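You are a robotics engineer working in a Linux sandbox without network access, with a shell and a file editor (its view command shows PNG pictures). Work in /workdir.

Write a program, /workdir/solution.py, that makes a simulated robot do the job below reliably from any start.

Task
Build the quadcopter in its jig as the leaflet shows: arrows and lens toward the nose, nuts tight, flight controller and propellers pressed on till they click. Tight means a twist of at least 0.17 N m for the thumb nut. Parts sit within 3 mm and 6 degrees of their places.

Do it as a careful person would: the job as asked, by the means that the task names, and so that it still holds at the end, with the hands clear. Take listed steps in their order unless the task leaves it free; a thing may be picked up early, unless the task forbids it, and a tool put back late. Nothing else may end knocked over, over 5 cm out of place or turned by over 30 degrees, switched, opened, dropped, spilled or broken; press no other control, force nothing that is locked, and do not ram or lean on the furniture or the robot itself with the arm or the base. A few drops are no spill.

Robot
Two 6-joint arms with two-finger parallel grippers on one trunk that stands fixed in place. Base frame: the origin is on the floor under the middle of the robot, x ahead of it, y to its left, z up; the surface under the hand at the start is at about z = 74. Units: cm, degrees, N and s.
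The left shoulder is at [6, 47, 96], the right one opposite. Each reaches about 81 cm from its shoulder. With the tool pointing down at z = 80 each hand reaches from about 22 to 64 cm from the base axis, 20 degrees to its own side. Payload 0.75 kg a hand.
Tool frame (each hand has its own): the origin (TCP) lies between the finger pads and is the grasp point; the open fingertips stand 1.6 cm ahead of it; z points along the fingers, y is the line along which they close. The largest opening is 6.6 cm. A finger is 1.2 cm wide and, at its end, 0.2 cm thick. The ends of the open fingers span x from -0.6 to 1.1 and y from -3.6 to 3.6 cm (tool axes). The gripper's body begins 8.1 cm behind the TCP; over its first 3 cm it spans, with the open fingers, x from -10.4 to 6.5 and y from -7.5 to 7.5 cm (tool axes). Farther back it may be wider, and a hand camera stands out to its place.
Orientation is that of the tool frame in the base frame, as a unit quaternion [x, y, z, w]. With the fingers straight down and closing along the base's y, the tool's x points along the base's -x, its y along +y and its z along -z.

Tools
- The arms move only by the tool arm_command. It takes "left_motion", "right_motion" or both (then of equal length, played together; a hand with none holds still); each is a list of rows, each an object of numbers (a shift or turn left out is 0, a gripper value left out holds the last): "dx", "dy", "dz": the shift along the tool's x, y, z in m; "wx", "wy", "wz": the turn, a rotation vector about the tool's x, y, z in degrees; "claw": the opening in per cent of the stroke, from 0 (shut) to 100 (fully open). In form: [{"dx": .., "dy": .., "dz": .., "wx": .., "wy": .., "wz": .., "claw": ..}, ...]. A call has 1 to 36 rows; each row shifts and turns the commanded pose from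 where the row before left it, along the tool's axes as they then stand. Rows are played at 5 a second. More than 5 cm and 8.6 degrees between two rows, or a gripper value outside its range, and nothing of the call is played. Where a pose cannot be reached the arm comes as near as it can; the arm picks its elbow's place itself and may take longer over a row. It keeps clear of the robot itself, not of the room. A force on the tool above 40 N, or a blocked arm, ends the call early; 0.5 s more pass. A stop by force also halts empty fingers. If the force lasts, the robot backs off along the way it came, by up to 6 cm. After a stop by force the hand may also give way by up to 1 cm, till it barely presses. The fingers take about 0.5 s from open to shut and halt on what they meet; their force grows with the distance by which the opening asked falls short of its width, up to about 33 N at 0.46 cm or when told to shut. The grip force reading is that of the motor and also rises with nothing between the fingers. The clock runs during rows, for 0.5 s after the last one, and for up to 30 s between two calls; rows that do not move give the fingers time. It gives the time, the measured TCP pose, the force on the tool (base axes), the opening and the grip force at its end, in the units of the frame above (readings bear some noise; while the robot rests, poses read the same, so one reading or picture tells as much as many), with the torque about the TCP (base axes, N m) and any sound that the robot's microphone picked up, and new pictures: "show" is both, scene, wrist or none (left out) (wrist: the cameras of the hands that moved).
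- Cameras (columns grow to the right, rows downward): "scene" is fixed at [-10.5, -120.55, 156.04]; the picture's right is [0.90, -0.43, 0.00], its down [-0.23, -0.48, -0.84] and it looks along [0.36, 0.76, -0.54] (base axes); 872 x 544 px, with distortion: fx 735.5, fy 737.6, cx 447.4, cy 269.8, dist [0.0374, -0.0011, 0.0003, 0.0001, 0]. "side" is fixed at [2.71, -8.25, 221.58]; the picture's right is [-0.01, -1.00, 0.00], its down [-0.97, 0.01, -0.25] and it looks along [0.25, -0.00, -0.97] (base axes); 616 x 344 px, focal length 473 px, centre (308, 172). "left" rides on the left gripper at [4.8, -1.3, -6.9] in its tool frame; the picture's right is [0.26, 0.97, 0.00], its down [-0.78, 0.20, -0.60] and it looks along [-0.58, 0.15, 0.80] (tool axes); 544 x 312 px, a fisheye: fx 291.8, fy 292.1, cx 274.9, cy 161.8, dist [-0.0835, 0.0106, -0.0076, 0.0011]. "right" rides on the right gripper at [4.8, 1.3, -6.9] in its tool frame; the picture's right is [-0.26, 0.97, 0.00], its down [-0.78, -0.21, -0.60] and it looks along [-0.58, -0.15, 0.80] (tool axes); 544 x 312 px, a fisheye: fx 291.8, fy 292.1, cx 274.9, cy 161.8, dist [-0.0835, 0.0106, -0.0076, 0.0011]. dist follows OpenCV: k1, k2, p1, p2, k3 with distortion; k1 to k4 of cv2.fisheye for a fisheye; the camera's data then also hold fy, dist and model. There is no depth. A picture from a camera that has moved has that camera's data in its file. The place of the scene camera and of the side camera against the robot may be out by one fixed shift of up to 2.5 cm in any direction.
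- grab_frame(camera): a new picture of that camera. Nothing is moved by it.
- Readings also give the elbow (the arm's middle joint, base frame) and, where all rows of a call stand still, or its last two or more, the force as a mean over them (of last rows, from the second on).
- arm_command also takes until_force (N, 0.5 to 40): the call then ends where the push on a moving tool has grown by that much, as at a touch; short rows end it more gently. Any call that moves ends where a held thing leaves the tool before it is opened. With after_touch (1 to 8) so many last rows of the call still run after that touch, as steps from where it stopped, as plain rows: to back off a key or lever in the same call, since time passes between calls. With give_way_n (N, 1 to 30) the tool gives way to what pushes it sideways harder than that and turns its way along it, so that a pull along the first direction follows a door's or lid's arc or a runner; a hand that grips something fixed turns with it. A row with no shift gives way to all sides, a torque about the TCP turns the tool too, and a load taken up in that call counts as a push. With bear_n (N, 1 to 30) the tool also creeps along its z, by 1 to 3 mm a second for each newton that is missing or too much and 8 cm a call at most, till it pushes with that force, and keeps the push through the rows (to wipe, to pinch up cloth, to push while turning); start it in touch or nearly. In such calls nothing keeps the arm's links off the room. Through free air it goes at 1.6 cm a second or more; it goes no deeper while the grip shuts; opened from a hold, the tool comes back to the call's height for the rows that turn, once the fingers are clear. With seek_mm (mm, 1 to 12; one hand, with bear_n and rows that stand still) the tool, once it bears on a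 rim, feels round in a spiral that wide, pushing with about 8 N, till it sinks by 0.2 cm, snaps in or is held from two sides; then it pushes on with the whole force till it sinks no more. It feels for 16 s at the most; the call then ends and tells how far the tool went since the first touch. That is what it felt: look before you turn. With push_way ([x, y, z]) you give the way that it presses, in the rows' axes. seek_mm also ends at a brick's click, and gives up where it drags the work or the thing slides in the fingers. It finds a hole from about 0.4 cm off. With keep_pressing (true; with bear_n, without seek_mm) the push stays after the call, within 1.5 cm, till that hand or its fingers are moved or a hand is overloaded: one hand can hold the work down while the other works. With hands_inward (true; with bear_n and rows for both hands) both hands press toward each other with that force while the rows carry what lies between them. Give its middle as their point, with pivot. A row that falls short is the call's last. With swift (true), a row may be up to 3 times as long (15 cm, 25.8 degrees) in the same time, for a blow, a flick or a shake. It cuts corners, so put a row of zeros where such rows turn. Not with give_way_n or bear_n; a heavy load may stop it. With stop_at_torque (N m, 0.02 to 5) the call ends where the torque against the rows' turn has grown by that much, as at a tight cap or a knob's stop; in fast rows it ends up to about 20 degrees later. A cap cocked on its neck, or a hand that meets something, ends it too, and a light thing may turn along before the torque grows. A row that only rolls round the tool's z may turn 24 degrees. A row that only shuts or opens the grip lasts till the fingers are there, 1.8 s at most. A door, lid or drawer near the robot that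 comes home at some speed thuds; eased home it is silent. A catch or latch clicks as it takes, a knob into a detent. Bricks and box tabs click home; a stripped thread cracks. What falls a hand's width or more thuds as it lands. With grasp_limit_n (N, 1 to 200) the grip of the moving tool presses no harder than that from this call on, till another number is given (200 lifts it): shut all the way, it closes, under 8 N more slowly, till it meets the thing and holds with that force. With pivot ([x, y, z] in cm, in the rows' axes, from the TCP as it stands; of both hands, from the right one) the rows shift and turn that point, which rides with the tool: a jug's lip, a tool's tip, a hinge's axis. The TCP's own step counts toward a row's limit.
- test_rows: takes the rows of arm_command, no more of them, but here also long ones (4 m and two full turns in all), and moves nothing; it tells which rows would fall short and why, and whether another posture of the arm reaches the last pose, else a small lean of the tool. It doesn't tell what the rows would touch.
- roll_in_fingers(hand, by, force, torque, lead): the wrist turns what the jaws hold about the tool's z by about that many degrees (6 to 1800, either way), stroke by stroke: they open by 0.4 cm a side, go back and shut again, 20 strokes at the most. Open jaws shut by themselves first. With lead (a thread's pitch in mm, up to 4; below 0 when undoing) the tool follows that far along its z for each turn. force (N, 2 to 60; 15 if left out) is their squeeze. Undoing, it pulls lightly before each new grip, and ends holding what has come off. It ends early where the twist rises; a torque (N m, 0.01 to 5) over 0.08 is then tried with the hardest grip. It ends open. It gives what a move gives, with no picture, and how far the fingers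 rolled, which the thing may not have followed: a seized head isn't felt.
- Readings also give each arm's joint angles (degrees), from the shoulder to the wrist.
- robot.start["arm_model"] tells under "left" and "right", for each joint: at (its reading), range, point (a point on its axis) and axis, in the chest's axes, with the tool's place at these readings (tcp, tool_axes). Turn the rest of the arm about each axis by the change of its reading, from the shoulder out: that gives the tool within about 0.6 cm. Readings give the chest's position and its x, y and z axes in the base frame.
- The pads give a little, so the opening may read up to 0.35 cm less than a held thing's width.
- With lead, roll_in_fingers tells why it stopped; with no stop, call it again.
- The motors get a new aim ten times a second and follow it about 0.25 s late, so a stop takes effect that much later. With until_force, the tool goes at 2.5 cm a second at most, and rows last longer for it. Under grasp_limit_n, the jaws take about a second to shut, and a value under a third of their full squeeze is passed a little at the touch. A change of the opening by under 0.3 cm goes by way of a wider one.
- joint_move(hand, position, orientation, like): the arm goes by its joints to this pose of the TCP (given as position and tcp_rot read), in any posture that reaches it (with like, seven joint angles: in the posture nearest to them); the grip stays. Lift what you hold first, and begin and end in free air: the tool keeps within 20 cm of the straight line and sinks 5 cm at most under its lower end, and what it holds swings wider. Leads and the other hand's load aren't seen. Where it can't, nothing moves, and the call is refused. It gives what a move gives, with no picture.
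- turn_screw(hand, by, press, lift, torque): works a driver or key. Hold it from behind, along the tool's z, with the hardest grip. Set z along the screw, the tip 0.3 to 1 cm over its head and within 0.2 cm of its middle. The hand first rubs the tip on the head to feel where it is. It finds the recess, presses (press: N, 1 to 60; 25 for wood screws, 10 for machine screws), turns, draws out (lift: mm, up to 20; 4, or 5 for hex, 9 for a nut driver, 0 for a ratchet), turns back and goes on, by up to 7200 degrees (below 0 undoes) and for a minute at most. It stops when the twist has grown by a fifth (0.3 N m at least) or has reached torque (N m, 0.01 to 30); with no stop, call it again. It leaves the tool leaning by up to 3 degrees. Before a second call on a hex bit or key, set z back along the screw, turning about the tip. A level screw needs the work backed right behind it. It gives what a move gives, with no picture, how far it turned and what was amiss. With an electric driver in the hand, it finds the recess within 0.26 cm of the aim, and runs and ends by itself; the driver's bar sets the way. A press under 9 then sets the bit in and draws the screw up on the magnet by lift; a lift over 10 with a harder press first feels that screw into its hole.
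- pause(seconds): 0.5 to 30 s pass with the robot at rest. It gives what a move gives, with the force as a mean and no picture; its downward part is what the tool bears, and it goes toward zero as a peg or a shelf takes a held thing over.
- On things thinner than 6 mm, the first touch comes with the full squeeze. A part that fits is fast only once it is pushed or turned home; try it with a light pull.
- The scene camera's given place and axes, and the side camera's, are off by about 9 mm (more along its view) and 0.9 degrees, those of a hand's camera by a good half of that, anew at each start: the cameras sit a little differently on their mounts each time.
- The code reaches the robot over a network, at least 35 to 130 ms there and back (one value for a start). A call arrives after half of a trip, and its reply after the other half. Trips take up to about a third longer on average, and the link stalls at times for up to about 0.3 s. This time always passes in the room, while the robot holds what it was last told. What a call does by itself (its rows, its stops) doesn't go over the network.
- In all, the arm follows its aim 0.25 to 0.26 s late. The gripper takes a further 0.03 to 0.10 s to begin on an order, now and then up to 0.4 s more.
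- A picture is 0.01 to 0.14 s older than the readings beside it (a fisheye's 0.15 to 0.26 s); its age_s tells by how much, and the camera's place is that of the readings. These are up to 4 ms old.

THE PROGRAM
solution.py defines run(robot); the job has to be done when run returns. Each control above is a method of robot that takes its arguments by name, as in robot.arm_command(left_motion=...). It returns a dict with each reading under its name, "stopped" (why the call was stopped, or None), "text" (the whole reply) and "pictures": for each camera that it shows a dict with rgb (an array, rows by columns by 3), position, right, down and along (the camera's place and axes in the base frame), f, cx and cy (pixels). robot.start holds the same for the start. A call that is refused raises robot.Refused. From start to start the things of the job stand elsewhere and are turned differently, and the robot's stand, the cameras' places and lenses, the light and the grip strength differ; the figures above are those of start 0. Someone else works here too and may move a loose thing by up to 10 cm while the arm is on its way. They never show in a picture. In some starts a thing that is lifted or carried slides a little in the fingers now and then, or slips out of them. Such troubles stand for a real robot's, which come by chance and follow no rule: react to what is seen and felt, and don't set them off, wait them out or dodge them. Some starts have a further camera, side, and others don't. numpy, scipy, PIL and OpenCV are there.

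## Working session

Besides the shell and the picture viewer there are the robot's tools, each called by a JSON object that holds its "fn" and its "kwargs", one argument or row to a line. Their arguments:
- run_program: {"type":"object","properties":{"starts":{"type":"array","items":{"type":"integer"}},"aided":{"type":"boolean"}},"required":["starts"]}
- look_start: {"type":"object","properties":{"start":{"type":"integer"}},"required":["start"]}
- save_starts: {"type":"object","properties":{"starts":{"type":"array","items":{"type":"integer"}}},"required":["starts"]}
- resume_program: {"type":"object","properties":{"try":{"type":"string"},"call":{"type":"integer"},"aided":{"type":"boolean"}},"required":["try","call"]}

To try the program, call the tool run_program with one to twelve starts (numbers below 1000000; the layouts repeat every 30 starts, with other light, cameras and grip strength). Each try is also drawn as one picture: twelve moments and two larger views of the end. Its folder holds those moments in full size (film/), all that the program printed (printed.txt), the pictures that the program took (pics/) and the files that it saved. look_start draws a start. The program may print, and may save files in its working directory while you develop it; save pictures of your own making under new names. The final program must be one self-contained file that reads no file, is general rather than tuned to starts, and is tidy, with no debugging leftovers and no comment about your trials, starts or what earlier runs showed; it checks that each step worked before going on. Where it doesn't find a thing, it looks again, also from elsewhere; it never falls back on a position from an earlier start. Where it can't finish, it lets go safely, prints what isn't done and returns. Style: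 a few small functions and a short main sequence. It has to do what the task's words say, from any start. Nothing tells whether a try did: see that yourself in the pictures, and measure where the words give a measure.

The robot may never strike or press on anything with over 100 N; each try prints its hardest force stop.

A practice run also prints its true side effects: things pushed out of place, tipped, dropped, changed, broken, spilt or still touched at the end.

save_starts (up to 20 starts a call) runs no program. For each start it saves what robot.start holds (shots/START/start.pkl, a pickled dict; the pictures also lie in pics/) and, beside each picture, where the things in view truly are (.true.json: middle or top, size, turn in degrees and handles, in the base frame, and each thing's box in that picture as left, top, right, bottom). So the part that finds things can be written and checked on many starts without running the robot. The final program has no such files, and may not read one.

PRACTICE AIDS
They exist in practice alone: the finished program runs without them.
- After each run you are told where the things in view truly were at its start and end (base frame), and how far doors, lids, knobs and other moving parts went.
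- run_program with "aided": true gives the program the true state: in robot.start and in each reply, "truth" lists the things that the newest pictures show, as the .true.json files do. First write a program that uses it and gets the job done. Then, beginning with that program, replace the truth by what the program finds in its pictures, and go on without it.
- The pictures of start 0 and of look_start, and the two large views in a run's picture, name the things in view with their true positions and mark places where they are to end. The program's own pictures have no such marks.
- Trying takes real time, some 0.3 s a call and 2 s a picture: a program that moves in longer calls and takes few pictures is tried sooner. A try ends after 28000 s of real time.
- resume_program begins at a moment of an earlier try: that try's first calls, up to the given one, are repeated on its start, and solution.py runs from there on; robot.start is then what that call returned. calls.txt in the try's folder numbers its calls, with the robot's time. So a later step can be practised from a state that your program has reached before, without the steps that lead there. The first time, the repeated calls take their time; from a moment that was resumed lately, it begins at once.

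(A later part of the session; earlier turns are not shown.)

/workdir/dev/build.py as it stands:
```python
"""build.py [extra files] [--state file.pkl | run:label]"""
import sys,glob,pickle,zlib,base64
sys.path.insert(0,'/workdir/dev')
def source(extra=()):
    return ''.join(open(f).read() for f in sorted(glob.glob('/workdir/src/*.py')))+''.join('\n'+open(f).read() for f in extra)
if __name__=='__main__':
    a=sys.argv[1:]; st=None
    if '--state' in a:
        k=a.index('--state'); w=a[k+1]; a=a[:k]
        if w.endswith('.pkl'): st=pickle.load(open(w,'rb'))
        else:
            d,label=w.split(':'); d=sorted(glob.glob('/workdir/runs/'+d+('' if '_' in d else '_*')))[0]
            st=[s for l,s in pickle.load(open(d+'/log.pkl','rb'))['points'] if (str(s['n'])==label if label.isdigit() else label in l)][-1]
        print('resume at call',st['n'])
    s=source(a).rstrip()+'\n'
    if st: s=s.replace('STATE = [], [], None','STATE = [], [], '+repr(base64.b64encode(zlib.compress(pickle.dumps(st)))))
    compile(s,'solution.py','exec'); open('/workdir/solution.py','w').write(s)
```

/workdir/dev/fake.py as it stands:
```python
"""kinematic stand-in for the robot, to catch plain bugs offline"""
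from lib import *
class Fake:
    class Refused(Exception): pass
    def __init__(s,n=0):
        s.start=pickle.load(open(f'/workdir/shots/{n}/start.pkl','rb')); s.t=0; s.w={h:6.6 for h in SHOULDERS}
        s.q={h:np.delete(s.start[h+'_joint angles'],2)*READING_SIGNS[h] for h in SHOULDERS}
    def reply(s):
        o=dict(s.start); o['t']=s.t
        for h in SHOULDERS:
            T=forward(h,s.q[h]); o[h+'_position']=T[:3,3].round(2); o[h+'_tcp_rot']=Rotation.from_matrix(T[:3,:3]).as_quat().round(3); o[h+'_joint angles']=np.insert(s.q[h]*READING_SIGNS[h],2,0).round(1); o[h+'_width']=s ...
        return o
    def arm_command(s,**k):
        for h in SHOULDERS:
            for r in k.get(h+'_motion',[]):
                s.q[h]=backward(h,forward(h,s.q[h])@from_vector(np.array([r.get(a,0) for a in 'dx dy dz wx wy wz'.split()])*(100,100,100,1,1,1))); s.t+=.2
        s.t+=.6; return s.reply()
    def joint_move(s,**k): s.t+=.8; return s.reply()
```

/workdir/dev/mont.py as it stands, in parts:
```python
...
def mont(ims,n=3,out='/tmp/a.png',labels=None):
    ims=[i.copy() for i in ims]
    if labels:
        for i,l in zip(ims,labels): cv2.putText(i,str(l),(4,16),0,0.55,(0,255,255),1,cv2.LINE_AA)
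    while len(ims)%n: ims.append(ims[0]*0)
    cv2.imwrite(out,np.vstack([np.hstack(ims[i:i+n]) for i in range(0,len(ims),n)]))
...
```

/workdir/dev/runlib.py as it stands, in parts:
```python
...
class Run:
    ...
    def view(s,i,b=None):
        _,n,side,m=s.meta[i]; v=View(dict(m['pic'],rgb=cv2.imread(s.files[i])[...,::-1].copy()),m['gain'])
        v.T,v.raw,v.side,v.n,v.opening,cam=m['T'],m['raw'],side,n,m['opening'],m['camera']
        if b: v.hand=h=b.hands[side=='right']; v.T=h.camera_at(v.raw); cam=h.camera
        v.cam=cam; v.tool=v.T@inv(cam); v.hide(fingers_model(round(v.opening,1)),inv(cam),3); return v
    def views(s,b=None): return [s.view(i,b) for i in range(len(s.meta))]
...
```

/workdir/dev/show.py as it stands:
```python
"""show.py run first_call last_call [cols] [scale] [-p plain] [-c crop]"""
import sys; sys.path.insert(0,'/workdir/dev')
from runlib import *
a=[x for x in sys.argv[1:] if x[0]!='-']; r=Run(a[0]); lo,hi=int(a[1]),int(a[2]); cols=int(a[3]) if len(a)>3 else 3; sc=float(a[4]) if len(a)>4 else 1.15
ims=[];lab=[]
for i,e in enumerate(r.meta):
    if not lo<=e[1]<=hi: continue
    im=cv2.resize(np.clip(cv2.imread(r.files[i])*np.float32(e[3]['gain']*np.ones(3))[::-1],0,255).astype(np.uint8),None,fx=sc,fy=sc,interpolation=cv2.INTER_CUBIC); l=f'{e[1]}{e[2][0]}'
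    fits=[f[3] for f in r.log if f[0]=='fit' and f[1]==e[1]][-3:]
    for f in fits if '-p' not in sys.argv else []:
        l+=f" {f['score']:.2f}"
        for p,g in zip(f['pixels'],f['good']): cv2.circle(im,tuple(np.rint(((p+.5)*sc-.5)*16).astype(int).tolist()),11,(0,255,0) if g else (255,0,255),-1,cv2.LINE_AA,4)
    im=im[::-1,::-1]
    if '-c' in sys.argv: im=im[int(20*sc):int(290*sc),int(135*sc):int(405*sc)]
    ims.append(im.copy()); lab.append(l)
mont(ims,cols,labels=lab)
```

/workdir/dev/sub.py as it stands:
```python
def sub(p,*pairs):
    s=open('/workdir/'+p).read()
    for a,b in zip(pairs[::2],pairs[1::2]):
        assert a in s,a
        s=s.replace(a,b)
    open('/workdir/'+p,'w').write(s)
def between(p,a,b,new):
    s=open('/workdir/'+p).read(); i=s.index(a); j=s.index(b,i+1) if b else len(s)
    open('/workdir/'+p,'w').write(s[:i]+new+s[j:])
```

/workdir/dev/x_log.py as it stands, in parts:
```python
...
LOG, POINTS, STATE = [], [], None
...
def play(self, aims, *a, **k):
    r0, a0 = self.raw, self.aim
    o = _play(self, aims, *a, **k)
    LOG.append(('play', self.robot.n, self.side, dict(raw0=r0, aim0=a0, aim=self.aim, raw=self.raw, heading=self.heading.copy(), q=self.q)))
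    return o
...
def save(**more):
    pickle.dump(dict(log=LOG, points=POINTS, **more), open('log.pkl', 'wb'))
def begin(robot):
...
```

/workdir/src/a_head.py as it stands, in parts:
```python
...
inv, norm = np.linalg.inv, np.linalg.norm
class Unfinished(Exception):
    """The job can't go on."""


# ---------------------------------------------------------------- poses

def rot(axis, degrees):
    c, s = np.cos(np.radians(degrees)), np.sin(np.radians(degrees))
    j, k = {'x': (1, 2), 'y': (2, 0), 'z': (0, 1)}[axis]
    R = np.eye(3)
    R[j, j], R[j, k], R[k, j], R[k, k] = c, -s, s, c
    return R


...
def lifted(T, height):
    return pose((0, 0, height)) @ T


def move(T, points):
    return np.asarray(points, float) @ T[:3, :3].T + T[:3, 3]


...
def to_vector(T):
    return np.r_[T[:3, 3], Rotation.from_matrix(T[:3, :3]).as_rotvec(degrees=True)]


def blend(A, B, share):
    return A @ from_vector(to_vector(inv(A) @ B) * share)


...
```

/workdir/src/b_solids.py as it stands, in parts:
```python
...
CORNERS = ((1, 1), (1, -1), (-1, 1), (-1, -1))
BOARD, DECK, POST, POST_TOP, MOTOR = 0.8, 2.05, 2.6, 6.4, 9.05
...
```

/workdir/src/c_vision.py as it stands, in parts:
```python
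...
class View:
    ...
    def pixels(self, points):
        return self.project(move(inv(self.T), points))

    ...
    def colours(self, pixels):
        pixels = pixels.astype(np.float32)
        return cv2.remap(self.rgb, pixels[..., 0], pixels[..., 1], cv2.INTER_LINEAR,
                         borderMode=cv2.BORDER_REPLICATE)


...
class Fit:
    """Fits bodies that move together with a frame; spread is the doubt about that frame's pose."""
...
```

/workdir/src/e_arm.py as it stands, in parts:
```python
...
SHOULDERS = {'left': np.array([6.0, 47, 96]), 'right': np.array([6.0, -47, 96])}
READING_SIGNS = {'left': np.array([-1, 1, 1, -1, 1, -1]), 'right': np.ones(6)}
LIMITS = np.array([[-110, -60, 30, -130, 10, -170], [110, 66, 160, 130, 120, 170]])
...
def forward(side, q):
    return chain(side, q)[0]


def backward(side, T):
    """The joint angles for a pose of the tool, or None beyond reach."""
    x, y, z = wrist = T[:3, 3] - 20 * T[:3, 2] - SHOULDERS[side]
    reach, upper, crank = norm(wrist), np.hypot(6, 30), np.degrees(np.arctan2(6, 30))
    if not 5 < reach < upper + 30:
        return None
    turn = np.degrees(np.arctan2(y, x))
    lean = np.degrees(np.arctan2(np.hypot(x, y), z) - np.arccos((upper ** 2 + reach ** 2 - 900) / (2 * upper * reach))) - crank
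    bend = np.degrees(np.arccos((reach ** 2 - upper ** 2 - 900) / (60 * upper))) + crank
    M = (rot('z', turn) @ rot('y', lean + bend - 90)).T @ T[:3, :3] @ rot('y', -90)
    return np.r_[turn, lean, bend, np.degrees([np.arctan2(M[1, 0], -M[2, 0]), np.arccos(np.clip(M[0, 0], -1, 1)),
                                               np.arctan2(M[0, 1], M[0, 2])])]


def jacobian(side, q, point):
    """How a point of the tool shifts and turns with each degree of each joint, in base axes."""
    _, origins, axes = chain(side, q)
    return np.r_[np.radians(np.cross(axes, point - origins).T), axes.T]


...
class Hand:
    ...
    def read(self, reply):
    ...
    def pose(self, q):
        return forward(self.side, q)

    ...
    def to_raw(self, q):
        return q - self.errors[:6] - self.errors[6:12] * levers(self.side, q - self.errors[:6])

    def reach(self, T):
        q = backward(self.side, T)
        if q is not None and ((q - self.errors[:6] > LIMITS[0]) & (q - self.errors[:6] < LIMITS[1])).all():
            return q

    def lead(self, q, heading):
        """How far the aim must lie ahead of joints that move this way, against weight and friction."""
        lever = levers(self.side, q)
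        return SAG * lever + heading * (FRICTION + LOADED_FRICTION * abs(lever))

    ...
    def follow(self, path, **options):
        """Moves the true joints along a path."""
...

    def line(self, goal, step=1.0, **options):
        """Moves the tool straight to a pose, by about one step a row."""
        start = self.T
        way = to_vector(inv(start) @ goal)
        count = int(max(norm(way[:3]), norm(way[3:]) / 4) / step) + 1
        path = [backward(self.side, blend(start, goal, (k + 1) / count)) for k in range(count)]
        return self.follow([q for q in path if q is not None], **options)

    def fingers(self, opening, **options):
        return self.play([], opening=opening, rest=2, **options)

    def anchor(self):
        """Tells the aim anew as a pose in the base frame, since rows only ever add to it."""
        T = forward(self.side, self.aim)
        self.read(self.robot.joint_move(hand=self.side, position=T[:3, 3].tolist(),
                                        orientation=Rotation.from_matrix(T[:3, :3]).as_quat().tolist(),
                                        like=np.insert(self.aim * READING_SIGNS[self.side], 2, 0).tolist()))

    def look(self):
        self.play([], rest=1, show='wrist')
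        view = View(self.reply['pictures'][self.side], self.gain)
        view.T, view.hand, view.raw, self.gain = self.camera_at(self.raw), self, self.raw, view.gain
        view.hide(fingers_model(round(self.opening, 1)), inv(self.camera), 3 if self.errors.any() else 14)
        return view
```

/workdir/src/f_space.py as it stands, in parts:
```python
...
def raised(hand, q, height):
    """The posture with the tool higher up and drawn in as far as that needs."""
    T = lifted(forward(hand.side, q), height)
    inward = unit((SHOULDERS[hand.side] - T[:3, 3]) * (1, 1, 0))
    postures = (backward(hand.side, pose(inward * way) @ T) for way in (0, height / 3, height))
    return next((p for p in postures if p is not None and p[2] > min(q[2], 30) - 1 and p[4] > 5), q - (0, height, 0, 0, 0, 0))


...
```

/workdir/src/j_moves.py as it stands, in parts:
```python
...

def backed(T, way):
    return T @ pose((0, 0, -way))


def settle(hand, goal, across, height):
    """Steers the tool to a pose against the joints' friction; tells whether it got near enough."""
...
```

```bash
cd /workdir && cat > dev/x_e5.py <<'E'

def run(robot):
    robot, bench = begin(robot)
    try:
        hand = bench.active; rng = np.random.default_rng(0)
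        def jm(aim):
            hand.aim = np.array(aim); hand.anchor(); return hand.raw
        a0 = hand.to_raw(hand.reach(lifted(hand.T, 3))); a0 = a0 + hand.lead(a0, 0); J = jacobian('right', a0, forward('right', a0)[:3, 3])[:3] * 10
        for s in ((1, 1, 1, 1, 1, 1), (1, 1, -1, -1, -1, -1), (-1, -1, 1, 1, -1, 1)):
            R = []
            for k in range(8):
                aim = a0 + rng.uniform(-1, 1, 6)
                jm(aim - np.array(s) * (1.2, 2.2, 2.0, .8, .8, 1.0) * rng.uniform(1, 1.5)); R.append(aim - jm(aim))
            R = np.array(R); print(s, R.mean(0), R.std(0), (R @ J.T).std(0))
        jm(a0 - (1.2, 2.2, 2.0, .8, .8, 1.0)); r0 = jm(a0); aim = a0.copy()
        for j, d in ((4, .1), (4, -.1), (3, .1), (3, -.1), (1, .1), (2, .1), (0, .1), (0, -.1)):
            for k in range(8):
                aim[j] += d; r = jm(aim); print(j, d, (r - r0).round(2), (aim - r).round(2), hand.reply['right_contact_force'], hand.reply['t'])
        for k in range(4):
            hand.play([], rest=1); print('zero', (hand.raw - r0).round(2), hand.reply['right_contact_force'])
        for k in range(3):
            r = jm(aim); print('same', (hand.raw - r0).round(2), hand.reply['right_contact_force'])
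        o = robot.grab_frame(camera='right'); print({k: v for k, v in o.items() if k != 'pictures'}, {k: v for k, v in o['pictures']['right'].items() if k != 'rgb'})
        print(hand.reply['text'])
    finally:
        save()
E
python3 dev/build.py dev/x_log.py dev/x_e5.py --state 011:hover
```

```text
resume at call 137
```

{"fn": "resume_program", "kwargs": {
  "try": "011_start0",
  "call": 137
}}

```text
start 0: the program ran to its end; ended at 312 s after 122 calls; force stops 0; side effects: quad spacer1 is still touched; picture: runs/015_start0/film.png
truly, at the start (base frame, cm): orange motor arm middle [38.1, 34.8, 75.8], turned 149.0 degrees; silver motor arm middle [30.1, 16.3, 76.3], turned 80.0 degrees; orange motor arm middle [36.8, 18.7, 76.3], turned 94.0 degrees; silver motor arm middle [48.6, 27.8, 75.8], turned -101.0 degrees; power board middle [28.4, -36.1, 74.8], turned 180.0 degrees; nose camera middle [64.3, -47.7, 75.4], turned -128.0 degrees; red spacer middle [29.1, -14.6, 75.3], turned 91.0 degrees; red spacer middle [46.9, -24.5, 75.3], turned 97.0 degrees; red spacer middle [61.3, -4.8, 75.3], turned -32.0 degrees; red spacer middle [31.6, -46.4, 75.3], turned 108.0 degrees; top plate middle [47.4, -60.9, 74.7], turned 50.0 degrees; orange propeller middle [65.9, 20.4, 74.9], turned 138.0 degrees; white propeller middle [41.0, -26.8, 74.9], turned -26.0 degrees; orange propeller middle [54.6, -46.6, 74.9], turned 142.0 degrees; white propeller middle [41.7, 4.8, 74.9], turned 90.0 degrees; flight controller middle [33.2, -23.6, 74.6], turned 28.0 degrees
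truly, at the end (base frame, cm): orange motor arm middle [38.1, 34.8, 75.8], turned 149.0 degrees; silver motor arm middle [30.1, 16.3, 76.3], turned 80.0 degrees; orange motor arm middle [36.8, 18.7, 76.3], turned 94.0 degrees; silver motor arm middle [48.6, 27.8, 75.8], turned -101.0 degrees; power board middle [28.4, -36.1, 74.8], turned 180.0 degrees; nose camera middle [64.3, -47.7, 75.4], turned -128.0 degrees; red spacer middle [29.1, -14.6, 75.3], turned 91.0 degrees; red spacer middle [48.1, -10.8, 84.4], turned 96.0 degrees; red spacer middle [61.3, -4.8, 75.3], turned -32.0 degrees; red spacer middle [31.6, -46.4, 75.3], turned 108.0 degrees; top plate middle [47.4, -60.9, 74.7], turned 50.0 degrees; orange propeller middle [65.9, 20.4, 74.9], turned 138.0 degrees; white propeller middle [41.0, -26.8, 74.9], turned -26.0 degrees; orange propeller middle [54.6, -46.6, 74.9], turned 142.0 degrees; white propeller middle [41.7, 4.8, 74.9], turned 90.0 degrees; flight controller middle [33.2, -23.6, 74.6], turned 28.0 degrees
[ 0.5   0.94  1.55  0.18 -0.2   0.2 ] [ 0.34 -0.78 -0.55  0.11  0.04 -0.13] [1.6, 1.0, 2.2] 299.6
0 0.1 [0.62 0.99 1.5  0.18 0.12 0.2 ] [ 0.32 -0.83 -0.5   0.11 -0.28 -0.14] [-5.1, -3.6, 0.4] 300.3
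0 -0.1 [ 0.62  0.98  1.51  0.23 -0.05  0.2 ] [ 0.22 -0.82 -0.51  0.06 -0.1  -0.14] [0.0, -0.2, 0.8] 301.1
0 -0.1 [ 0.6   1.02  1.47  0.26 -0.05  0.19] [ 0.14 -0.86 -0.47  0.03 -0.11 -0.12] [-4.6, -3.5, 0.9] 301.9
0 -0.1 [ 0.6   1.02  1.47  0.27 -0.05  0.03] [ 0.04 -0.86 -0.47  0.02 -0.11  0.04] [-0.2, -0.2, 0.6] 302.6
0 -0.1 [ 0.61  1.02  1.48  0.28 -0.23  0.03] [-0.07 -0.86 -0.48  0.01  0.08  0.03] [0.2, 1.6, 1.2] 303.4
0 -0.1 [ 0.63  0.99  1.55  0.25 -0.35  0.04] [-0.18 -0.83 -0.55  0.05  0.2   0.03] [3.9, 3.8, 0.8] 304.2
0 -0.1 [ 0.61  1.01  1.53  0.28 -0.09  0.03] [-0.26 -0.85 -0.53  0.02 -0.06  0.03] [-5.3, -2.8, -0.6] 304.9
0 -0.1 [0.61 1.03 1.51 0.27 0.01 0.03] [-0.36 -0.87 -0.5   0.02 -0.16  0.03] [-8.3, -5.6, -0.4] 305.7
0 -0.1 [0.45 1.05 1.47 0.27 0.02 0.01] [-0.31 -0.89 -0.47  0.02 -0.18  0.05] [-2.3, -0.4, 1.3] 306.5
zero [0.44 1.06 1.47 0.27 0.02 0.  ] [-1.2, -0.8, 0.7]
zero [0.43 1.05 1.48 0.27 0.02 0.  ] [-0.1, -0.7, 1.4]
zero [ 0.43  1.07  1.47  0.27  0.01 -0.  ] [-1.2, 0.0, 0.8]
zero [ 0.42  1.07  1.48  0.26  0.01 -0.01] [-1.7, -0.7, 1.4]
same [ 0.42  1.07  1.48  0.26  0.01 -0.01] [-1.2, -1.4, 0.8]
same [ 0.41  1.08  1.48  0.26  0.   -0.01] [-1.6, -1.5, 0.5]
same [ 0.41  1.08  1.48  0.26  0.   -0.01] [-2.0, 0.1, 1.6]
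{'stopped': None, 'text': 'taken', 'taken': ''} {'position': array([44.29, -9.29, 93.33]), 'right': array([ 0.368,  0.93 , -0.007]), 'down': array([ 0.775, -0.303,  0.554]), 'along': array([ 0.513, -0.209, -0.833]), 'f': 291.8, 'cx': 274.9, 'cy': 161.8, 'fy': 292.1, 'dist': array([-0.084,  0.011, -0.008,  0.001]), 'model': 'fisheye', 'age_s': 0.171}
t: 311.8
left_position: [32.69, 65.4, 104.77]
left_tcp_rot: [-0.299, 0.946, 0.027, 0.12]
left_contact_force: [0.3, -0.4, -0.5]
left_wrist_torque: [0.0, 0.02, 0.04]
left_width: 6.6
left_grasp_force: 0.0
left_joint angles: [-35.3, -15.6, 0.0, 110.1, 1.3, 71.5, -0.6]
left_elbow: [4.09, 45.6, 126.5]
right_position: [48.48, -11.07, 86.1]
right_tcp_rot: [0.059, 0.998, 0.005, -0.025]
right_contact_force: [-2.0, 0.1, 1.6]
right_wrist_torque: [-0.04, 0.05, -0.01]
right_width: 1.16
right_grasp_force: 33.5
right_joint angles: [39.4, 49.4, 0.0, 50.1, 2.4, 82.2, 45.8]
right_elbow: [26.6, -30.08, 111.01]
chest position: [0.0, 0.01, 96.0]
chest axes: [[1.0, 0.0, 0.0], [0.0, 1.0, 0.0], [0.0, 0.0, 1.0]]
```

```bash
cd /workdir && head -78 runs/015_start0/printed.txt | cut -c1-900
```

```text
(1, 1, 1, 1, 1, 1) [ 0.176 -0.537 -0.055  0.14   0.003  0.298] [0.045 0.135 0.184 0.078 0.241 0.156] [0.52  0.482 0.642]
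(1, 1, -1, -1, -1, -1) [ 0.209 -0.416 -1.335 -0.18   0.03  -0.239] [0.066 0.141 0.275 0.098 0.258 0.109] [0.418 0.423 0.322]
(-1, -1, 1, 1, -1, 1) [-0.229 -2.346 -0.002  0.226 -0.097  0.278] [0.059 0.094 0.211 0.092 0.195 0.147] [0.366 0.36  0.466]
4 0.1 [ 0.09  0.03  0.14 -0.01 -0.06 -0.01] [ 0.06 -0.67  0.07  0.3   0.    0.08] [2.4, 1.1, 1.7] 258.2
4 0.1 [0.12 0.05 0.14 0.01 0.02 0.  ] [ 0.02 -0.69  0.06  0.28  0.02  0.06] [1.0, 0.8, 3.4] 259.0
4 0.1 [ 0.11  0.08  0.13  0.04  0.07 -0.01] [ 0.04 -0.72  0.07  0.25  0.08  0.07] [2.1, 0.8, 0.9] 259.8
4 0.1 [ 0.09  0.03  0.37  0.16  0.29 -0.02] [ 0.05 -0.67 -0.16  0.13 -0.04  0.09] [-0.9, -0.7, 2.6] 260.5
4 0.1 [ 0.1   0.05  0.34  0.12  0.35 -0.01] [ 0.04 -0.7  -0.14  0.17 -0.01  0.08] [-0.9, -0.8, 0.8] 261.3
4 0.1 [ 0.1   0.07  0.34  0.12  0.34 -0.02] [ 0.04 -0.71 -0.14  0.17  0.1   0.08] [-0.1, 0.6, 2.0] 262.0
4 0.1 [ 0.1   0.09  0.74  0.11  0.17 -0.02] [ 0.04 -0.73 -0.54  0.18  0.37  0.08] [4.3, 3.3, 2.1] 262.8
4 0.1 [0.11 0.07 0.98 0.3  0.37 0.03] [ 0.03 -0.71 -0.78 -0.01  0.27  0.04] [-5.4, -3.9, 0.9] 263.6
4 -0.1 [0.11 0.18 0.82 0.37 0.97 0.03] [ 0.04 -0.82 -0.62 -0.08 -0.42  0.03] [-9.8, -7.8, -0.9] 264.3
4 -0.1 [0.11 0.17 0.82 0.37 0.92 0.03] [ 0.04 -0.81 -0.62 -0.08 -0.47  0.04] [-9.7, -8.6, -0.9] 265.1
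4 -0.1 [0.1  0.2  0.76 0.24 0.75 0.03] [ 0.04 -0.84 -0.56  0.05 -0.41  0.03] [-5.8, -5.6, 0.7] 265.9
4 -0.1 [ 0.11  0.21  0.75  0.23  0.75 -0.02] [ 0.03 -0.85 -0.55  0.06 -0.5   0.08] [-8.7, -8.6, -0.8] 266.6
4 -0.1 [ 0.09  0.47  0.3   0.27  0.76 -0.03] [ 0.05 -1.11 -0.1   0.02 -0.62  0.09] [-4.2, -3.4, 0.1] 267.4
4 -0.1 [ 0.08  0.45  0.79  0.25 -0.22  0.01] [ 0.06 -1.09 -0.59  0.04  0.27  0.05] [6.8, 5.5, 1.4] 268.2
4 -0.1 [ 0.1   0.44  0.8   0.25 -0.02  0.02] [ 0.04 -1.08 -0.6   0.04 -0.03  0.04] [-2.0, -3.5, -0.6] 268.9
4 -0.1 [ 0.1   0.45  0.77  0.25 -0.    0.02] [ 0.04 -1.09 -0.57  0.04 -0.15  0.04] [-3.5, -3.3, 0.1] 269.7
3 0.1 [ 0.1   0.45  0.75  0.25 -0.01  0.02] [ 0.04 -1.09 -0.55  0.14 -0.14  0.04] [-3.2, -2.2, 0.4] 270.5
3 0.1 [0.12 0.48 0.72 0.29 0.25 0.03] [ 0.03 -1.12 -0.52  0.2  -0.4   0.04] [-8.6, -7.7, -1.5] 271.2
3 0.1 [0.14 0.47 0.71 0.53 0.   0.02] [ 0.   -1.11 -0.51  0.06 -0.16  0.04] [-2.9, -1.9, -0.9] 272.0
3 0.1 [ 0.15  0.48  0.71  0.54 -0.    0.03] [-0.   -1.12 -0.5   0.15 -0.15  0.04] [-2.0, -1.9, -0.6] 272.8
3 0.1 [ 0.14  0.48  0.69  0.54 -0.01  0.02] [ 0.   -1.12 -0.49  0.26 -0.14  0.04] [-2.7, -1.0, 0.2] 273.5
3 0.1 [ 0.15  0.49  0.67  0.54 -0.02  0.03] [-0.01 -1.13 -0.47  0.35 -0.14  0.04] [-1.7, -1.6, -0.1] 274.3
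3 0.1 [ 0.15  0.49  0.67  0.54 -0.02  0.03] [-0.01 -1.13 -0.47  0.45 -0.14  0.04] [-2.0, -1.4, 0.0] 275.1
3 0.1 [ 0.16  0.5   0.64  0.54 -0.04  0.03] [-0.01 -1.14 -0.44  0.55 -0.12  0.03] [0.6, 0.2, 0.8] 275.8
3 -0.1 [ 0.16  0.5   0.64  0.54 -0.04  0.03] [-0.01 -1.14 -0.44  0.45 -0.12  0.03] [0.7, -0.6, 0.1] 276.6
3 -0.1 [ 0.16  0.5   0.64  0.54 -0.04  0.03] [-0.01 -1.14 -0.44  0.35 -0.12  0.03] [-4.0, -3.6, -0.6] 277.4
3 -0.1 [ 0.15  0.5   0.65  0.58 -0.06  0.02] [-0.01 -1.14 -0.45  0.21 -0.09  0.04] [-5.1, -3.2, -0.3] 278.1
3 -0.1 [ 0.12  0.48  0.64  0.61 -0.21  0.01] [ 0.02 -1.12 -0.44  0.08  0.06  0.06] [4.5, 4.0, -0.1] 278.9
3 -0.1 [ 0.12  0.49  0.65  0.61 -0.21  0.01] [ 0.02 -1.13 -0.45 -0.02  0.05  0.06] [3.5, 1.9, 1.9] 279.7
3 -0.1 [ 0.12  0.48  0.68  0.61 -0.19  0.01] [ 0.02 -1.12 -0.47 -0.12  0.04  0.06] [0.9, 1.4, 0.0] 280.4
3 -0.1 [ 0.12  0.48  0.68  0.61 -0.19  0.01] [ 0.02 -1.12 -0.47 -0.22  0.04  0.06] [0.6, 1.4, -0.7] 281.2
3 -0.1 [ 0.12  0.48  0.68  0.61 -0.19  0.01] [ 0.02 -1.12 -0.47 -0.32  0.04  0.06] [1.8, 0.5, 0.0] 281.9
1 0.1 [ 0.13  0.48  0.65  0.15  0.22 -0.01] [ 0.01 -1.02 -0.45  0.14 -0.37  0.07] [-7.8, -6.2, -1.2] 282.7
1 0.1 [ 0.13  0.48  0.64  0.15  0.22 -0.01] [ 0.02 -0.92 -0.44  0.14 -0.37  0.08] [-6.7, -4.9, -0.9] 283.5
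1 0.1 [ 0.11  0.48  0.64  0.24  0.07 -0.03] [ 0.03 -0.82 -0.44  0.05 -0.22  0.09] [-1.7, -0.7, 0.5] 284.2
1 0.1 [ 0.12  0.47  0.67  0.24  0.02 -0.03] [ 0.03 -0.71 -0.47  0.05 -0.17  0.09] [-4.7, -3.0, 0.1] 285.0
1 0.1 [ 0.14  0.51  0.63  0.27 -0.27  0.04] [-0.   -0.65 -0.43  0.02  0.11  0.02] [0.8, 0.6, 1.3] 285.8
1 0.1 [ 0.14  0.52  0.95  0.27 -0.63  0.03] [ 0.   -0.56 -0.75  0.02  0.48  0.03] [4.0, 3.2, 1.9] 286.6
1 0.1 [ 0.13  0.54  1.15  0.27 -0.84  0.02] [ 0.02 -0.48 -0.95  0.03  0.69  0.04] [3.6, 3.0, 2.4] 287.3
1 0.1 [0.12 0.85 0.88 0.33 0.18 0.02] [ 0.02 -0.69 -0.68 -0.04 -0.33  0.04] [-7.1, -6.2, 0.2] 288.1
2 0.1 [0.14 0.86 0.86 0.3  0.17 0.03] [ 0.   -0.7  -0.56 -0.01 -0.32  0.03] [-6.8, -5.7, 0.4] 288.9
2 0.1 [ 0.12  0.87  0.85  0.34 -0.12  0.02] [ 0.03 -0.71 -0.45 -0.05 -0.03  0.05] [-1.6, -1.7, 1.6] 289.6
2 0.1 [ 0.12  0.88  0.85  0.34 -0.13  0.02] [ 0.03 -0.72 -0.35 -0.05 -0.03  0.05] [-1.7, -1.3, 0.9] 290.4
2 0.1 [ 0.12  0.88  1.17  0.34 -0.42  0.01] [ 0.02 -0.72 -0.57 -0.05  0.27  0.05] [3.2, 2.9, 0.9] 291.1
2 0.1 [ 0.13  0.87  1.23  0.34 -0.46  0.01] [ 0.02 -0.71 -0.52 -0.05  0.31  0.05] [3.1, 2.5, 1.8] 291.9
2 0.1 [ 0.13  0.89  1.46  0.34 -0.67  0.01] [ 0.01 -0.73 -0.66 -0.05  0.51  0.05] [4.8, 3.2, 2.7] 292.7
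2 0.1 [0.15 0.9  1.47 0.15 0.06 0.04] [-0.   -0.75 -0.57  0.14 -0.21  0.02] [-7.0, -7.8, 0.0] 293.4
2 0.1 [ 0.13  0.9   1.48  0.19 -0.02  0.03] [ 0.01 -0.74 -0.48  0.11 -0.13  0.04] [-0.8, -0.6, 2.3] 294.2
0 0.1 [ 0.15  0.89  1.5   0.15 -0.11  0.04] [ 0.09 -0.73 -0.5   0.14 -0.05  0.02] [1.4, 0.3, 0.7] 295.0
0 0.1 [ 0.15  0.9   1.5   0.15 -0.11  0.04] [ 0.19 -0.74 -0.5   0.14 -0.04  0.02] [0.2, -1.7, 0.8] 295.7
0 0.1 [0.16 0.95 1.49 0.14 0.16 0.21] [ 0.28 -0.79 -0.49  0.15 -0.31 -0.14] [-9.1, -7.3, -0.6] 296.5
0 0.1 [ 0.23  0.98  1.47  0.19 -0.11  0.23] [ 0.32 -0.82 -0.47  0.1  -0.04 -0.17] [-1.5, -1.7, 1.5] 297.3
0 0.1 [ 0.26  0.97  1.49  0.19 -0.22  0.19] [ 0.38 -0.81 -0.49  0.11  0.07 -0.13] [0.6, -0.5, 2.1] 298.0
0 0.1 [ 0.42  0.98  1.52  0.14 -0.19  0.22] [ 0.33 -0.82 -0.52  0.15  0.04 -0.15] [0.6, 0.7, 0.1] 298.8
0 0.1 [ 0.5   0.94  1.55  0.18 -0.2   0.2 ] [ 0.34 -0.78 -0.55  0.11  0.04 -0.13] [1.6, 1.0, 2.2] 299.6
0 0.1 [0.62 0.99 1.5  0.18 0.12 0.2 ] [ 0.32 -0.83 -0.5   0.11 -0.28 -0.14] [-5.1, -3.6, 0.4] 300.3
0 -0.1 [ 0.62  0.98  1.51  0.23 -0.05  0.2 ] [ 0.22 -0.82 -0.51  0.06 -0.1  -0.14] [0.0, -0.2, 0.8] 301.1
0 -0.1 [ 0.6   1.02  1.47  0.26 -0.05  0.19] [ 0.14 -0.86 -0.47  0.03 -0.11 -0.12] [-4.6, -3.5, 0.9] 301.9
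0 -0.1 [ 0.6   1.02  1.47  0.27 -0.05  0.03] [ 0.04 -0.86 -0.47  0.02 -0.11  0.04] [-0.2, -0.2, 0.6] 302.6
0 -0.1 [ 0.61  1.02  1.48  0.28 -0.23  0.03] [-0.07 -0.86 -0.48  0.01  0.08  0.03] [0.2, 1.6, 1.2] 303.4
0 -0.1 [ 0.63  0.99  1.55  0.25 -0.35  0.04] [-0.18 -0.83 -0.55  0.05  0.2   0.03] [3.9, 3.8, 0.8] 304.2
0 -0.1 [ 0.61  1.01  1.53  0.28 -0.09  0.03] [-0.26 -0.85 -0.53  0.02 -0.06  0.03] [-5.3, -2.8, -0.6] 304.9
0 -0.1 [0.61 1.03 1.51 0.27 0.01 0.03] [-0.36 -0.87 -0.5   0.02 -0.16  0.03] [-8.3, -5.6, -0.4] 305.7
0 -0.1 [0.45 1.05 1.47 0.27 0.02 0.01] [-0.31 -0.89 -0.47  0.02 -0.18  0.05] [-2.3, -0.4, 1.3] 306.5
zero [0.44 1.06 1.47 0.27 0.02 0.  ] [-1.2, -0.8, 0.7]
zero [0.43 1.05 1.48 0.27 0.02 0.  ] [-0.1, -0.7, 1.4]
zero [ 0.43  1.07  1.47  0.27  0.01 -0.  ] [-1.2, 0.0, 0.8]
zero [ 0.42  1.07  1.48  0.26  0.01 -0.01] [-1.7, -0.7, 1.4]
same [ 0.42  1.07  1.48  0.26  0.01 -0.01] [-1.2, -1.4, 0.8]
same [ 0.41  1.08  1.48  0.26  0.   -0.01] [-1.6, -1.5, 0.5]
same [ 0.41  1.08  1.48  0.26  0.   -0.01] [-2.0, 0.1, 1.6]
{'stopped': None, 'text': 'taken', 'taken': ''} {'position': array([44.29, -9.29, 93.33]), 'right': array([ 0.368,  0.93 , -0.007]), 'down': array([ 0.775, -0.303,  0.554]), 'along': array([ 0.513, -0.209, -0.833]), 'f': 291.8, 'cx': 274.9, 'cy': 161.8, 'fy': 292.1, 'dist': array([-0.084,  0.011, -0.008,  0.001]), 'model': 'fisheye', 'age_s': 0.171}
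t: 311.8
left_position: [32.69, 65.4, 104.77]
left_tcp_rot: [-0.299, 0.946, 0.027, 0.12]
```

```bash
cd /workdir && cat > dev/x_e6.py <<'E'

def run(robot):
    robot, bench = begin(robot)
    try:
        hand = bench.active; rng = np.random.default_rng(0); top = lifted(bench.goal, POST_TOP - DECK + 1.0)
        def step(T, mode):
            q = hand.reach(T @ inv(hand.held)); d = q - hand.q
            hand.heading = np.sign(d) * (abs(d) > 0.03)
            if mode == 'down': hand.heading[0] = 0
            hand.aim = hand.to_raw(q) + hand.lead(q, hand.heading); r0 = hand.raw; hand.anchor()
            LOG.append(('step', mode, r0, hand.aim, hand.raw, hand.heading))
            return 10 * to_vector(inv(T) @ hand.T @ hand.held) / (1, 1, 1, 10, 10, 10)
        for up, two in ((0.5, 0), (1.0, 0), (2.0, 0), (1.0, 1)):
            R = []
            for k in range(12):
                T = pose((*rng.uniform(-.05, .05, 2), 0)) @ top
                e = [step(lifted(T, up), 'up')]
                if two: e.append(step(lifted(T, .1), 'down'))
                e.append(step(lifted(T, -.25), 'down')); R.append(np.concatenate(e))
            R = np.array(R)[1:]; print(up, two, '\n mean', R.mean(0).round(2), '\n sd  ', R.std(0).round(2))
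            if two: print(' drift', (R[:, 12:] - R[:, 6:12]).mean(0), (R[:, 12:] - R[:, 6:12]).std(0))
        print(to_vector(top))
    finally:
        save()
E
python3 dev/build.py dev/x_log.py dev/x_e6.py --state 011:hover
```

```text
resume at call 137
```

{"fn": "resume_program", "kwargs": {
  "try": "011_start0",
  "call": 137
}}

```text
start 0: the program ran to its end; ended at 304 s after 108 calls; force stops 0; side effects: quad spacer1 is still touched; picture: runs/016_start0/film.png
truly, at the start (base frame, cm): orange motor arm middle [38.1, 34.8, 75.8], turned 149.0 degrees; silver motor arm middle [30.1, 16.3, 76.3], turned 80.0 degrees; orange motor arm middle [36.8, 18.7, 76.3], turned 94.0 degrees; silver motor arm middle [48.6, 27.8, 75.8], turned -101.0 degrees; power board middle [28.4, -36.1, 74.8], turned 180.0 degrees; nose camera middle [64.3, -47.7, 75.4], turned -128.0 degrees; red spacer middle [29.1, -14.6, 75.3], turned 91.0 degrees; red spacer middle [46.9, -24.5, 75.3], turned 97.0 degrees; red spacer middle [61.3, -4.8, 75.3], turned -32.0 degrees; red spacer middle [31.6, -46.4, 75.3], turned 108.0 degrees; top plate middle [47.4, -60.9, 74.7], turned 50.0 degrees; orange propeller middle [65.9, 20.4, 74.9], turned 138.0 degrees; white propeller middle [41.0, -26.8, 74.9], turned -26.0 degrees; orange propeller middle [54.6, -46.6, 74.9], turned 142.0 degrees; white propeller middle [41.7, 4.8, 74.9], turned 90.0 degrees; flight controller middle [33.2, -23.6, 74.6], turned 28.0 degrees
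truly, at the end (base frame, cm): orange motor arm middle [38.1, 34.8, 75.8], turned 149.0 degrees; silver motor arm middle [30.1, 16.3, 76.3], turned 80.0 degrees; orange motor arm middle [36.8, 18.7, 76.3], turned 94.0 degrees; silver motor arm middle [48.6, 27.8, 75.8], turned -101.0 degrees; power board middle [28.4, -36.1, 74.8], turned 180.0 degrees; nose camera middle [64.3, -47.7, 75.4], turned -128.0 degrees; red spacer middle [29.1, -14.6, 75.3], turned 91.0 degrees; red spacer middle [48.6, -10.6, 82.3], turned 96.0 degrees; red spacer middle [61.3, -4.8, 75.3], turned -32.0 degrees; red spacer middle [31.6, -46.4, 75.3], turned 108.0 degrees; top plate middle [47.4, -60.9, 74.7], turned 50.0 degrees; orange propeller middle [65.9, 20.4, 74.9], turned 138.0 degrees; white propeller middle [41.0, -26.8, 74.9], turned -26.0 degrees; orange propeller middle [54.6, -46.6, 74.9], turned 142.0 degrees; white propeller middle [41.7, 4.8, 74.9], turned 90.0 degrees; flight controller middle [33.2, -23.6, 74.6], turned 28.0 degrees
0.5 0 
 mean [-0.84 -0.97 -1.54 -0.28  0.34 -0.03  0.58  0.2   0.41  0.1  -0.13 -0.02] 
 sd   [0.25 0.48 0.37 0.11 0.08 0.08 0.37 0.35 0.66 0.11 0.11 0.15]
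1.0 0 
 mean [-0.71 -0.62 -1.36 -0.23  0.26  0.04  0.63  0.58  0.87  0.14 -0.16 -0.02] 
 sd   [0.32 0.33 0.16 0.1  0.1  0.13 0.36 0.31 0.32 0.07 0.09 0.11]
2.0 0 
 mean [-0.36 -0.47 -1.1  -0.12  0.14  0.05  0.83  0.31  0.98  0.1  -0.14 -0.06] 
 sd   [0.28 0.38 0.33 0.12 0.09 0.1  0.42 0.23 0.24 0.1  0.14 0.07]
1.0 1 
 mean [-0.56 -0.4  -1.18 -0.19  0.24  0.05  0.66  0.41  0.81  0.09 -0.13 -0.13  0.35 -0.02 -0.19 -0.02 -0.04  0.02] 
 sd   [0.27 0.48 0.57 0.1  0.09 0.08 0.35 0.24 0.36 0.08 0.1  0.11 0.82 0.39 0.89 0.14 0.21 0.06]
 drift [-0.311 -0.425 -0.998 -0.105  0.094  0.156] [0.862 0.422 0.733 0.164 0.284 0.109]
[ 48.87  -10.652  81.452   0.139  -0.131  -0.174]
```

View /workdir/shots/2/pics/000_scene.png

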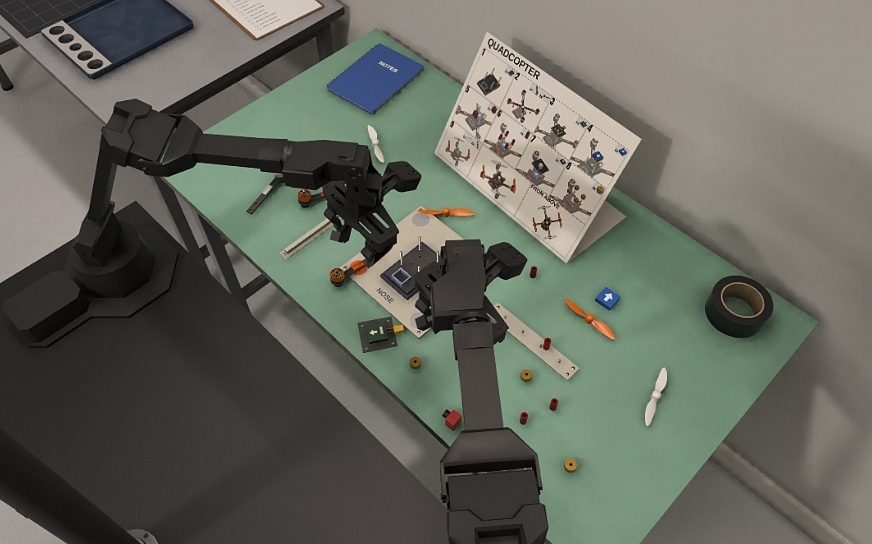

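```bash
cd /workdir && python3 dev/show.py 011 122 137 3 1.15 -p; python3 - <<'E'
import sys; sys.path.insert(0,'/workdir/dev')
from runlib import *
r=Run('011'); print([e[1] for e in r.meta])
v=r.view(len(r.meta)-2); cv2.imwrite('/tmp/b.png',cv2.resize(np.clip(v.rgb,0,255).astype(np.uint8)[::-1,::-1,::-1],None,fx=2.6,fy=2.6,interpolation=cv2.INTER_CUBIC))
E
```

```text
[124, 126, 128, 131, 132, 135, 137]
```

View /tmp/b.png

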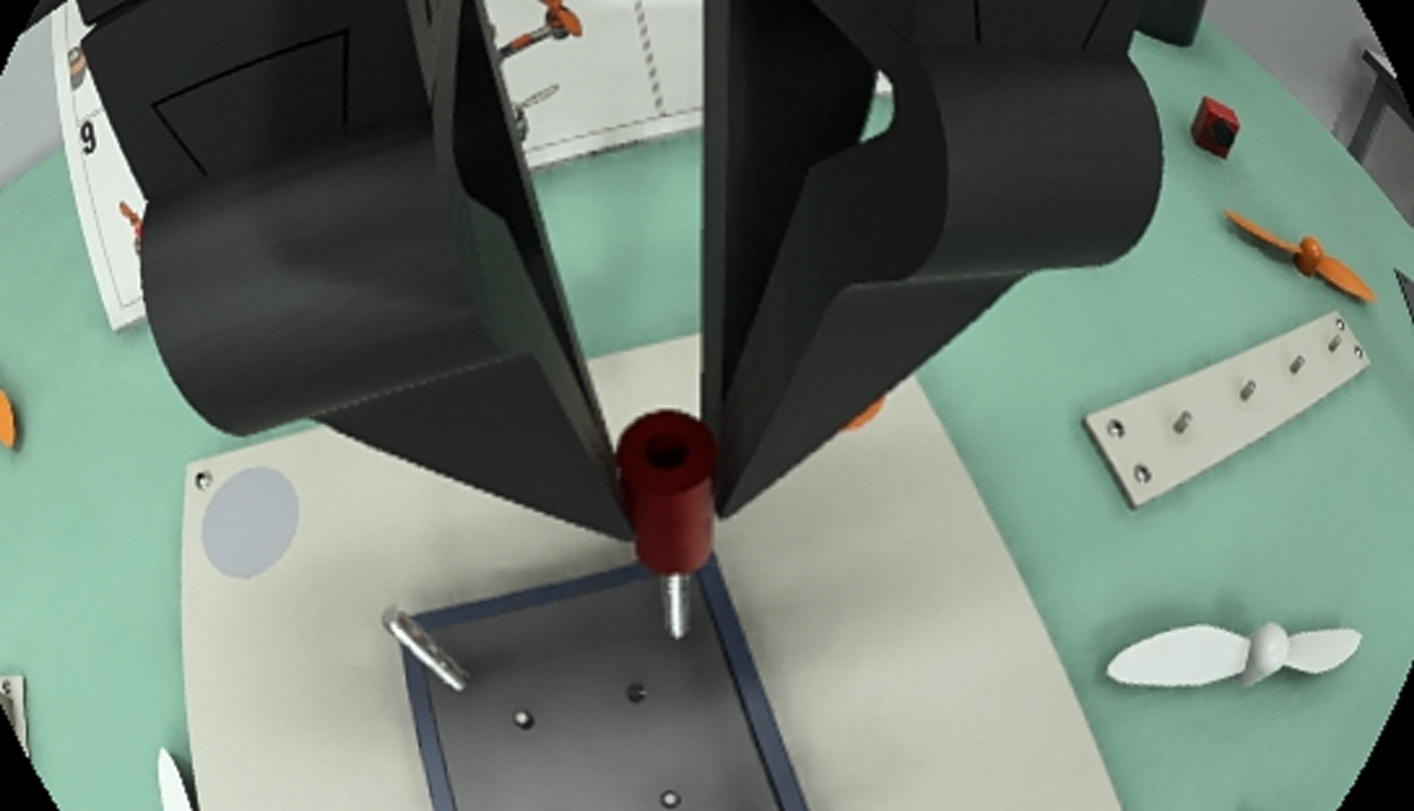

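```bash
cd /workdir && python3 - <<'E'
import sys; sys.path.insert(0,'/workdir/dev')
from sub import *
sub('src/a_head.py','''    j, k = {'x': (1, 2), 'y': (2, 0), 'z': (0, 1)}[axis]
    R = np.eye(3)
    R[j, j], R[j, k], R[k, j], R[k, k] = c, -s, s, c
''','''    i, j, k = {'x': (0, 1, 2), 'y': (1, 2, 0), 'z': (2, 0, 1)}[axis]
    R = np.zeros((*c.shape, 3, 3))
    R[..., i, i], R[..., j, j], R[..., j, k], R[..., k, j], R[..., k, k] = 1, c, -s, s, c
''','''def move(T, points):''','''def backed(T, way):
    return T @ pose((0, 0, -way))


def move(T, points):''','''    """The job can't go on."""
''','''    """The job can't go on."""


class Mishap(Exception):
    """A step has failed, but may be tried again."""
''')
between('src/e_arm.py','def backward','def jacobian','''def backward(side, T):
    """The joint angles for one pose of the tool or for many; nan beyond reach."""
    x, y, z = wrist = np.moveaxis(T[..., :3, 3] - 20 * T[..., :3, 2] - SHOULDERS[side], -1, 0)
    reach, upper, crank = norm(wrist, axis=0), np.hypot(6, 30), np.degrees(np.arctan2(6, 30))
    reach = np.where((reach > 5) & (reach < upper + 30), reach, np.nan)
    turn = np.degrees(np.arctan2(y, x))
    lean = np.degrees(np.arctan2(np.hypot(x, y), z) - np.arccos((upper ** 2 + reach ** 2 - 900) / (2 * upper * reach))) - crank
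    bend = np.degrees(np.arccos((reach ** 2 - upper ** 2 - 900) / (60 * upper))) + crank
    M = np.moveaxis(rot('y', 90 - lean - bend) @ rot('z', -turn) @ T[..., :3, :3] @ rot('y', -90), (-2, -1), (0, 1))
    hand = np.degrees([np.arctan2(M[1, 0], -M[2, 0]), np.arccos(np.clip(M[0, 0], -1, 1)), np.arctan2(M[0, 1], M[0, 2])])
    return np.stack([turn, lean, bend, *hand], -1)


''')
between('src/e_arm.py','    def reach(self, T):','    def lead(','''    def margins(self, T):
        """How far each joint is from its limits with the tool at these poses."""
        raw = backward(self.side, T) - self.errors[:6]
        return np.nan_to_num(np.minimum(raw - LIMITS[0], LIMITS[1] - raw), nan=-1)

    def reach(self, T):
        return backward(self.side, T) if self.margins(T).min() > 0 else None

    def strain(self, T):
        """How awkward these poses of the tool are; inf beyond reach."""
        margins = self.margins(T)
        return np.where(margins.min(-1) > 0, 4 * (np.maximum(1 - margins / (10, 5, 12, 10, 20, 8), 0) ** 2).sum(-1), np.inf)

''')
between('src/e_arm.py','    def line(','    def look(','''    def line(self, goal, step=1.0, **options):
        """Moves the tool straight to a pose, by about one step a row."""
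        start = self.T
        way = to_vector(inv(start) @ goal)
        count = int(max(norm(way[:3]), norm(way[3:]) / 4) / step) + 1
        path = backward(self.side, np.array([blend(start, goal, (k + 1) / count) for k in range(count)]))
        return self.follow(path[np.isfinite(path).all(1)], **options)

    def fingers(self, opening, **options):
        return self.play([], opening=opening, rest=2, **options)

    def jump(self, aim):
        """Gives the motors an aim outright, which is more exact than rows that add up to it."""
        T, self.aim = forward(self.side, aim), aim
        self.read(self.robot.joint_move(hand=self.side, position=T[:3, 3].tolist(),
                                        orientation=Rotation.from_matrix(T[:3, :3]).as_quat().tolist(),
                                        like=np.insert(aim * READING_SIGNS[self.side], 2, 0).tolist()))

    def step(self, goal, steady=False):
        """A short exact move of the tool; when steady, the arm doesn't swing sideways."""
        q = backward(self.side, goal)
        if not np.isfinite(q).all():
            raise Mishap('a pose is out of reach')
        self.heading = np.sign(q - self.q) * (abs(q - self.q) > 0.03)
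        self.heading[0] *= not steady
        self.jump(self.to_raw(q) + self.lead(q, self.heading))

    def relax(self):
        """Takes back whatever push the arm has, without moving it."""
        self.jump(self.raw + self.lead(self.q, 0))

''')
sub('src/f_space.py',"if p is not None and p[2] >","if p[2] >")
sub('src/g_survey.py',"hand.anchor()","hand.jump(hand.aim)")
E
cat > /tmp/pins.py <<'E'
import sys; sys.path.insert(0,'/workdir/dev')
from runlib import *
r=Run('009_start0'); b=r.bench(); vs=r.views(b); J=b.jig.T; print(to_vector(J))
ims=[]
for v in sorted(vs,key=lambda v:norm(v.T[:3,3]-J[:3,3]))[:7]+[Run('011').view(5),Run('011').view(6)]:
    f=Fit(v,[b.jig.body],J,(.3,.3,.3,.5,.5,.5)); 
    g=np.stack(np.meshgrid(np.linspace(4,-4,400),np.linspace(4,-4,400),indexing='ij'),-1)
    P=move(f.T,np.dstack([g,np.full((400,400),DECK)])); im=np.clip(v.colours(v.pixels(P))*1.5,0,255).astype(np.uint8)[...,::-1].copy()
    for a,c in CORNERS:
        cv2.drawMarker(im,(int(200-50*1.29*a),int(200-50*1.29*c)),(0,255,0),cv2.MARKER_CROSS,5)
        for h in (.2,.4):
            e=move(inv(f.T),v.T[:3,3]); p=np.array([1.29*c,1.29*a,DECK+h]); p=e+(p-e)*(DECK-e[2])/(p[2]-e[2]); cv2.circle(im,(int(200-50*p[1]),int(200-50*p[0])),1,(0,0,255),-1)
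    ims.append(im)
mont(ims,3)
E
python3 /tmp/pins.py
```

```text
[46.306 -8.061 74.     0.     0.    -0.115]
```

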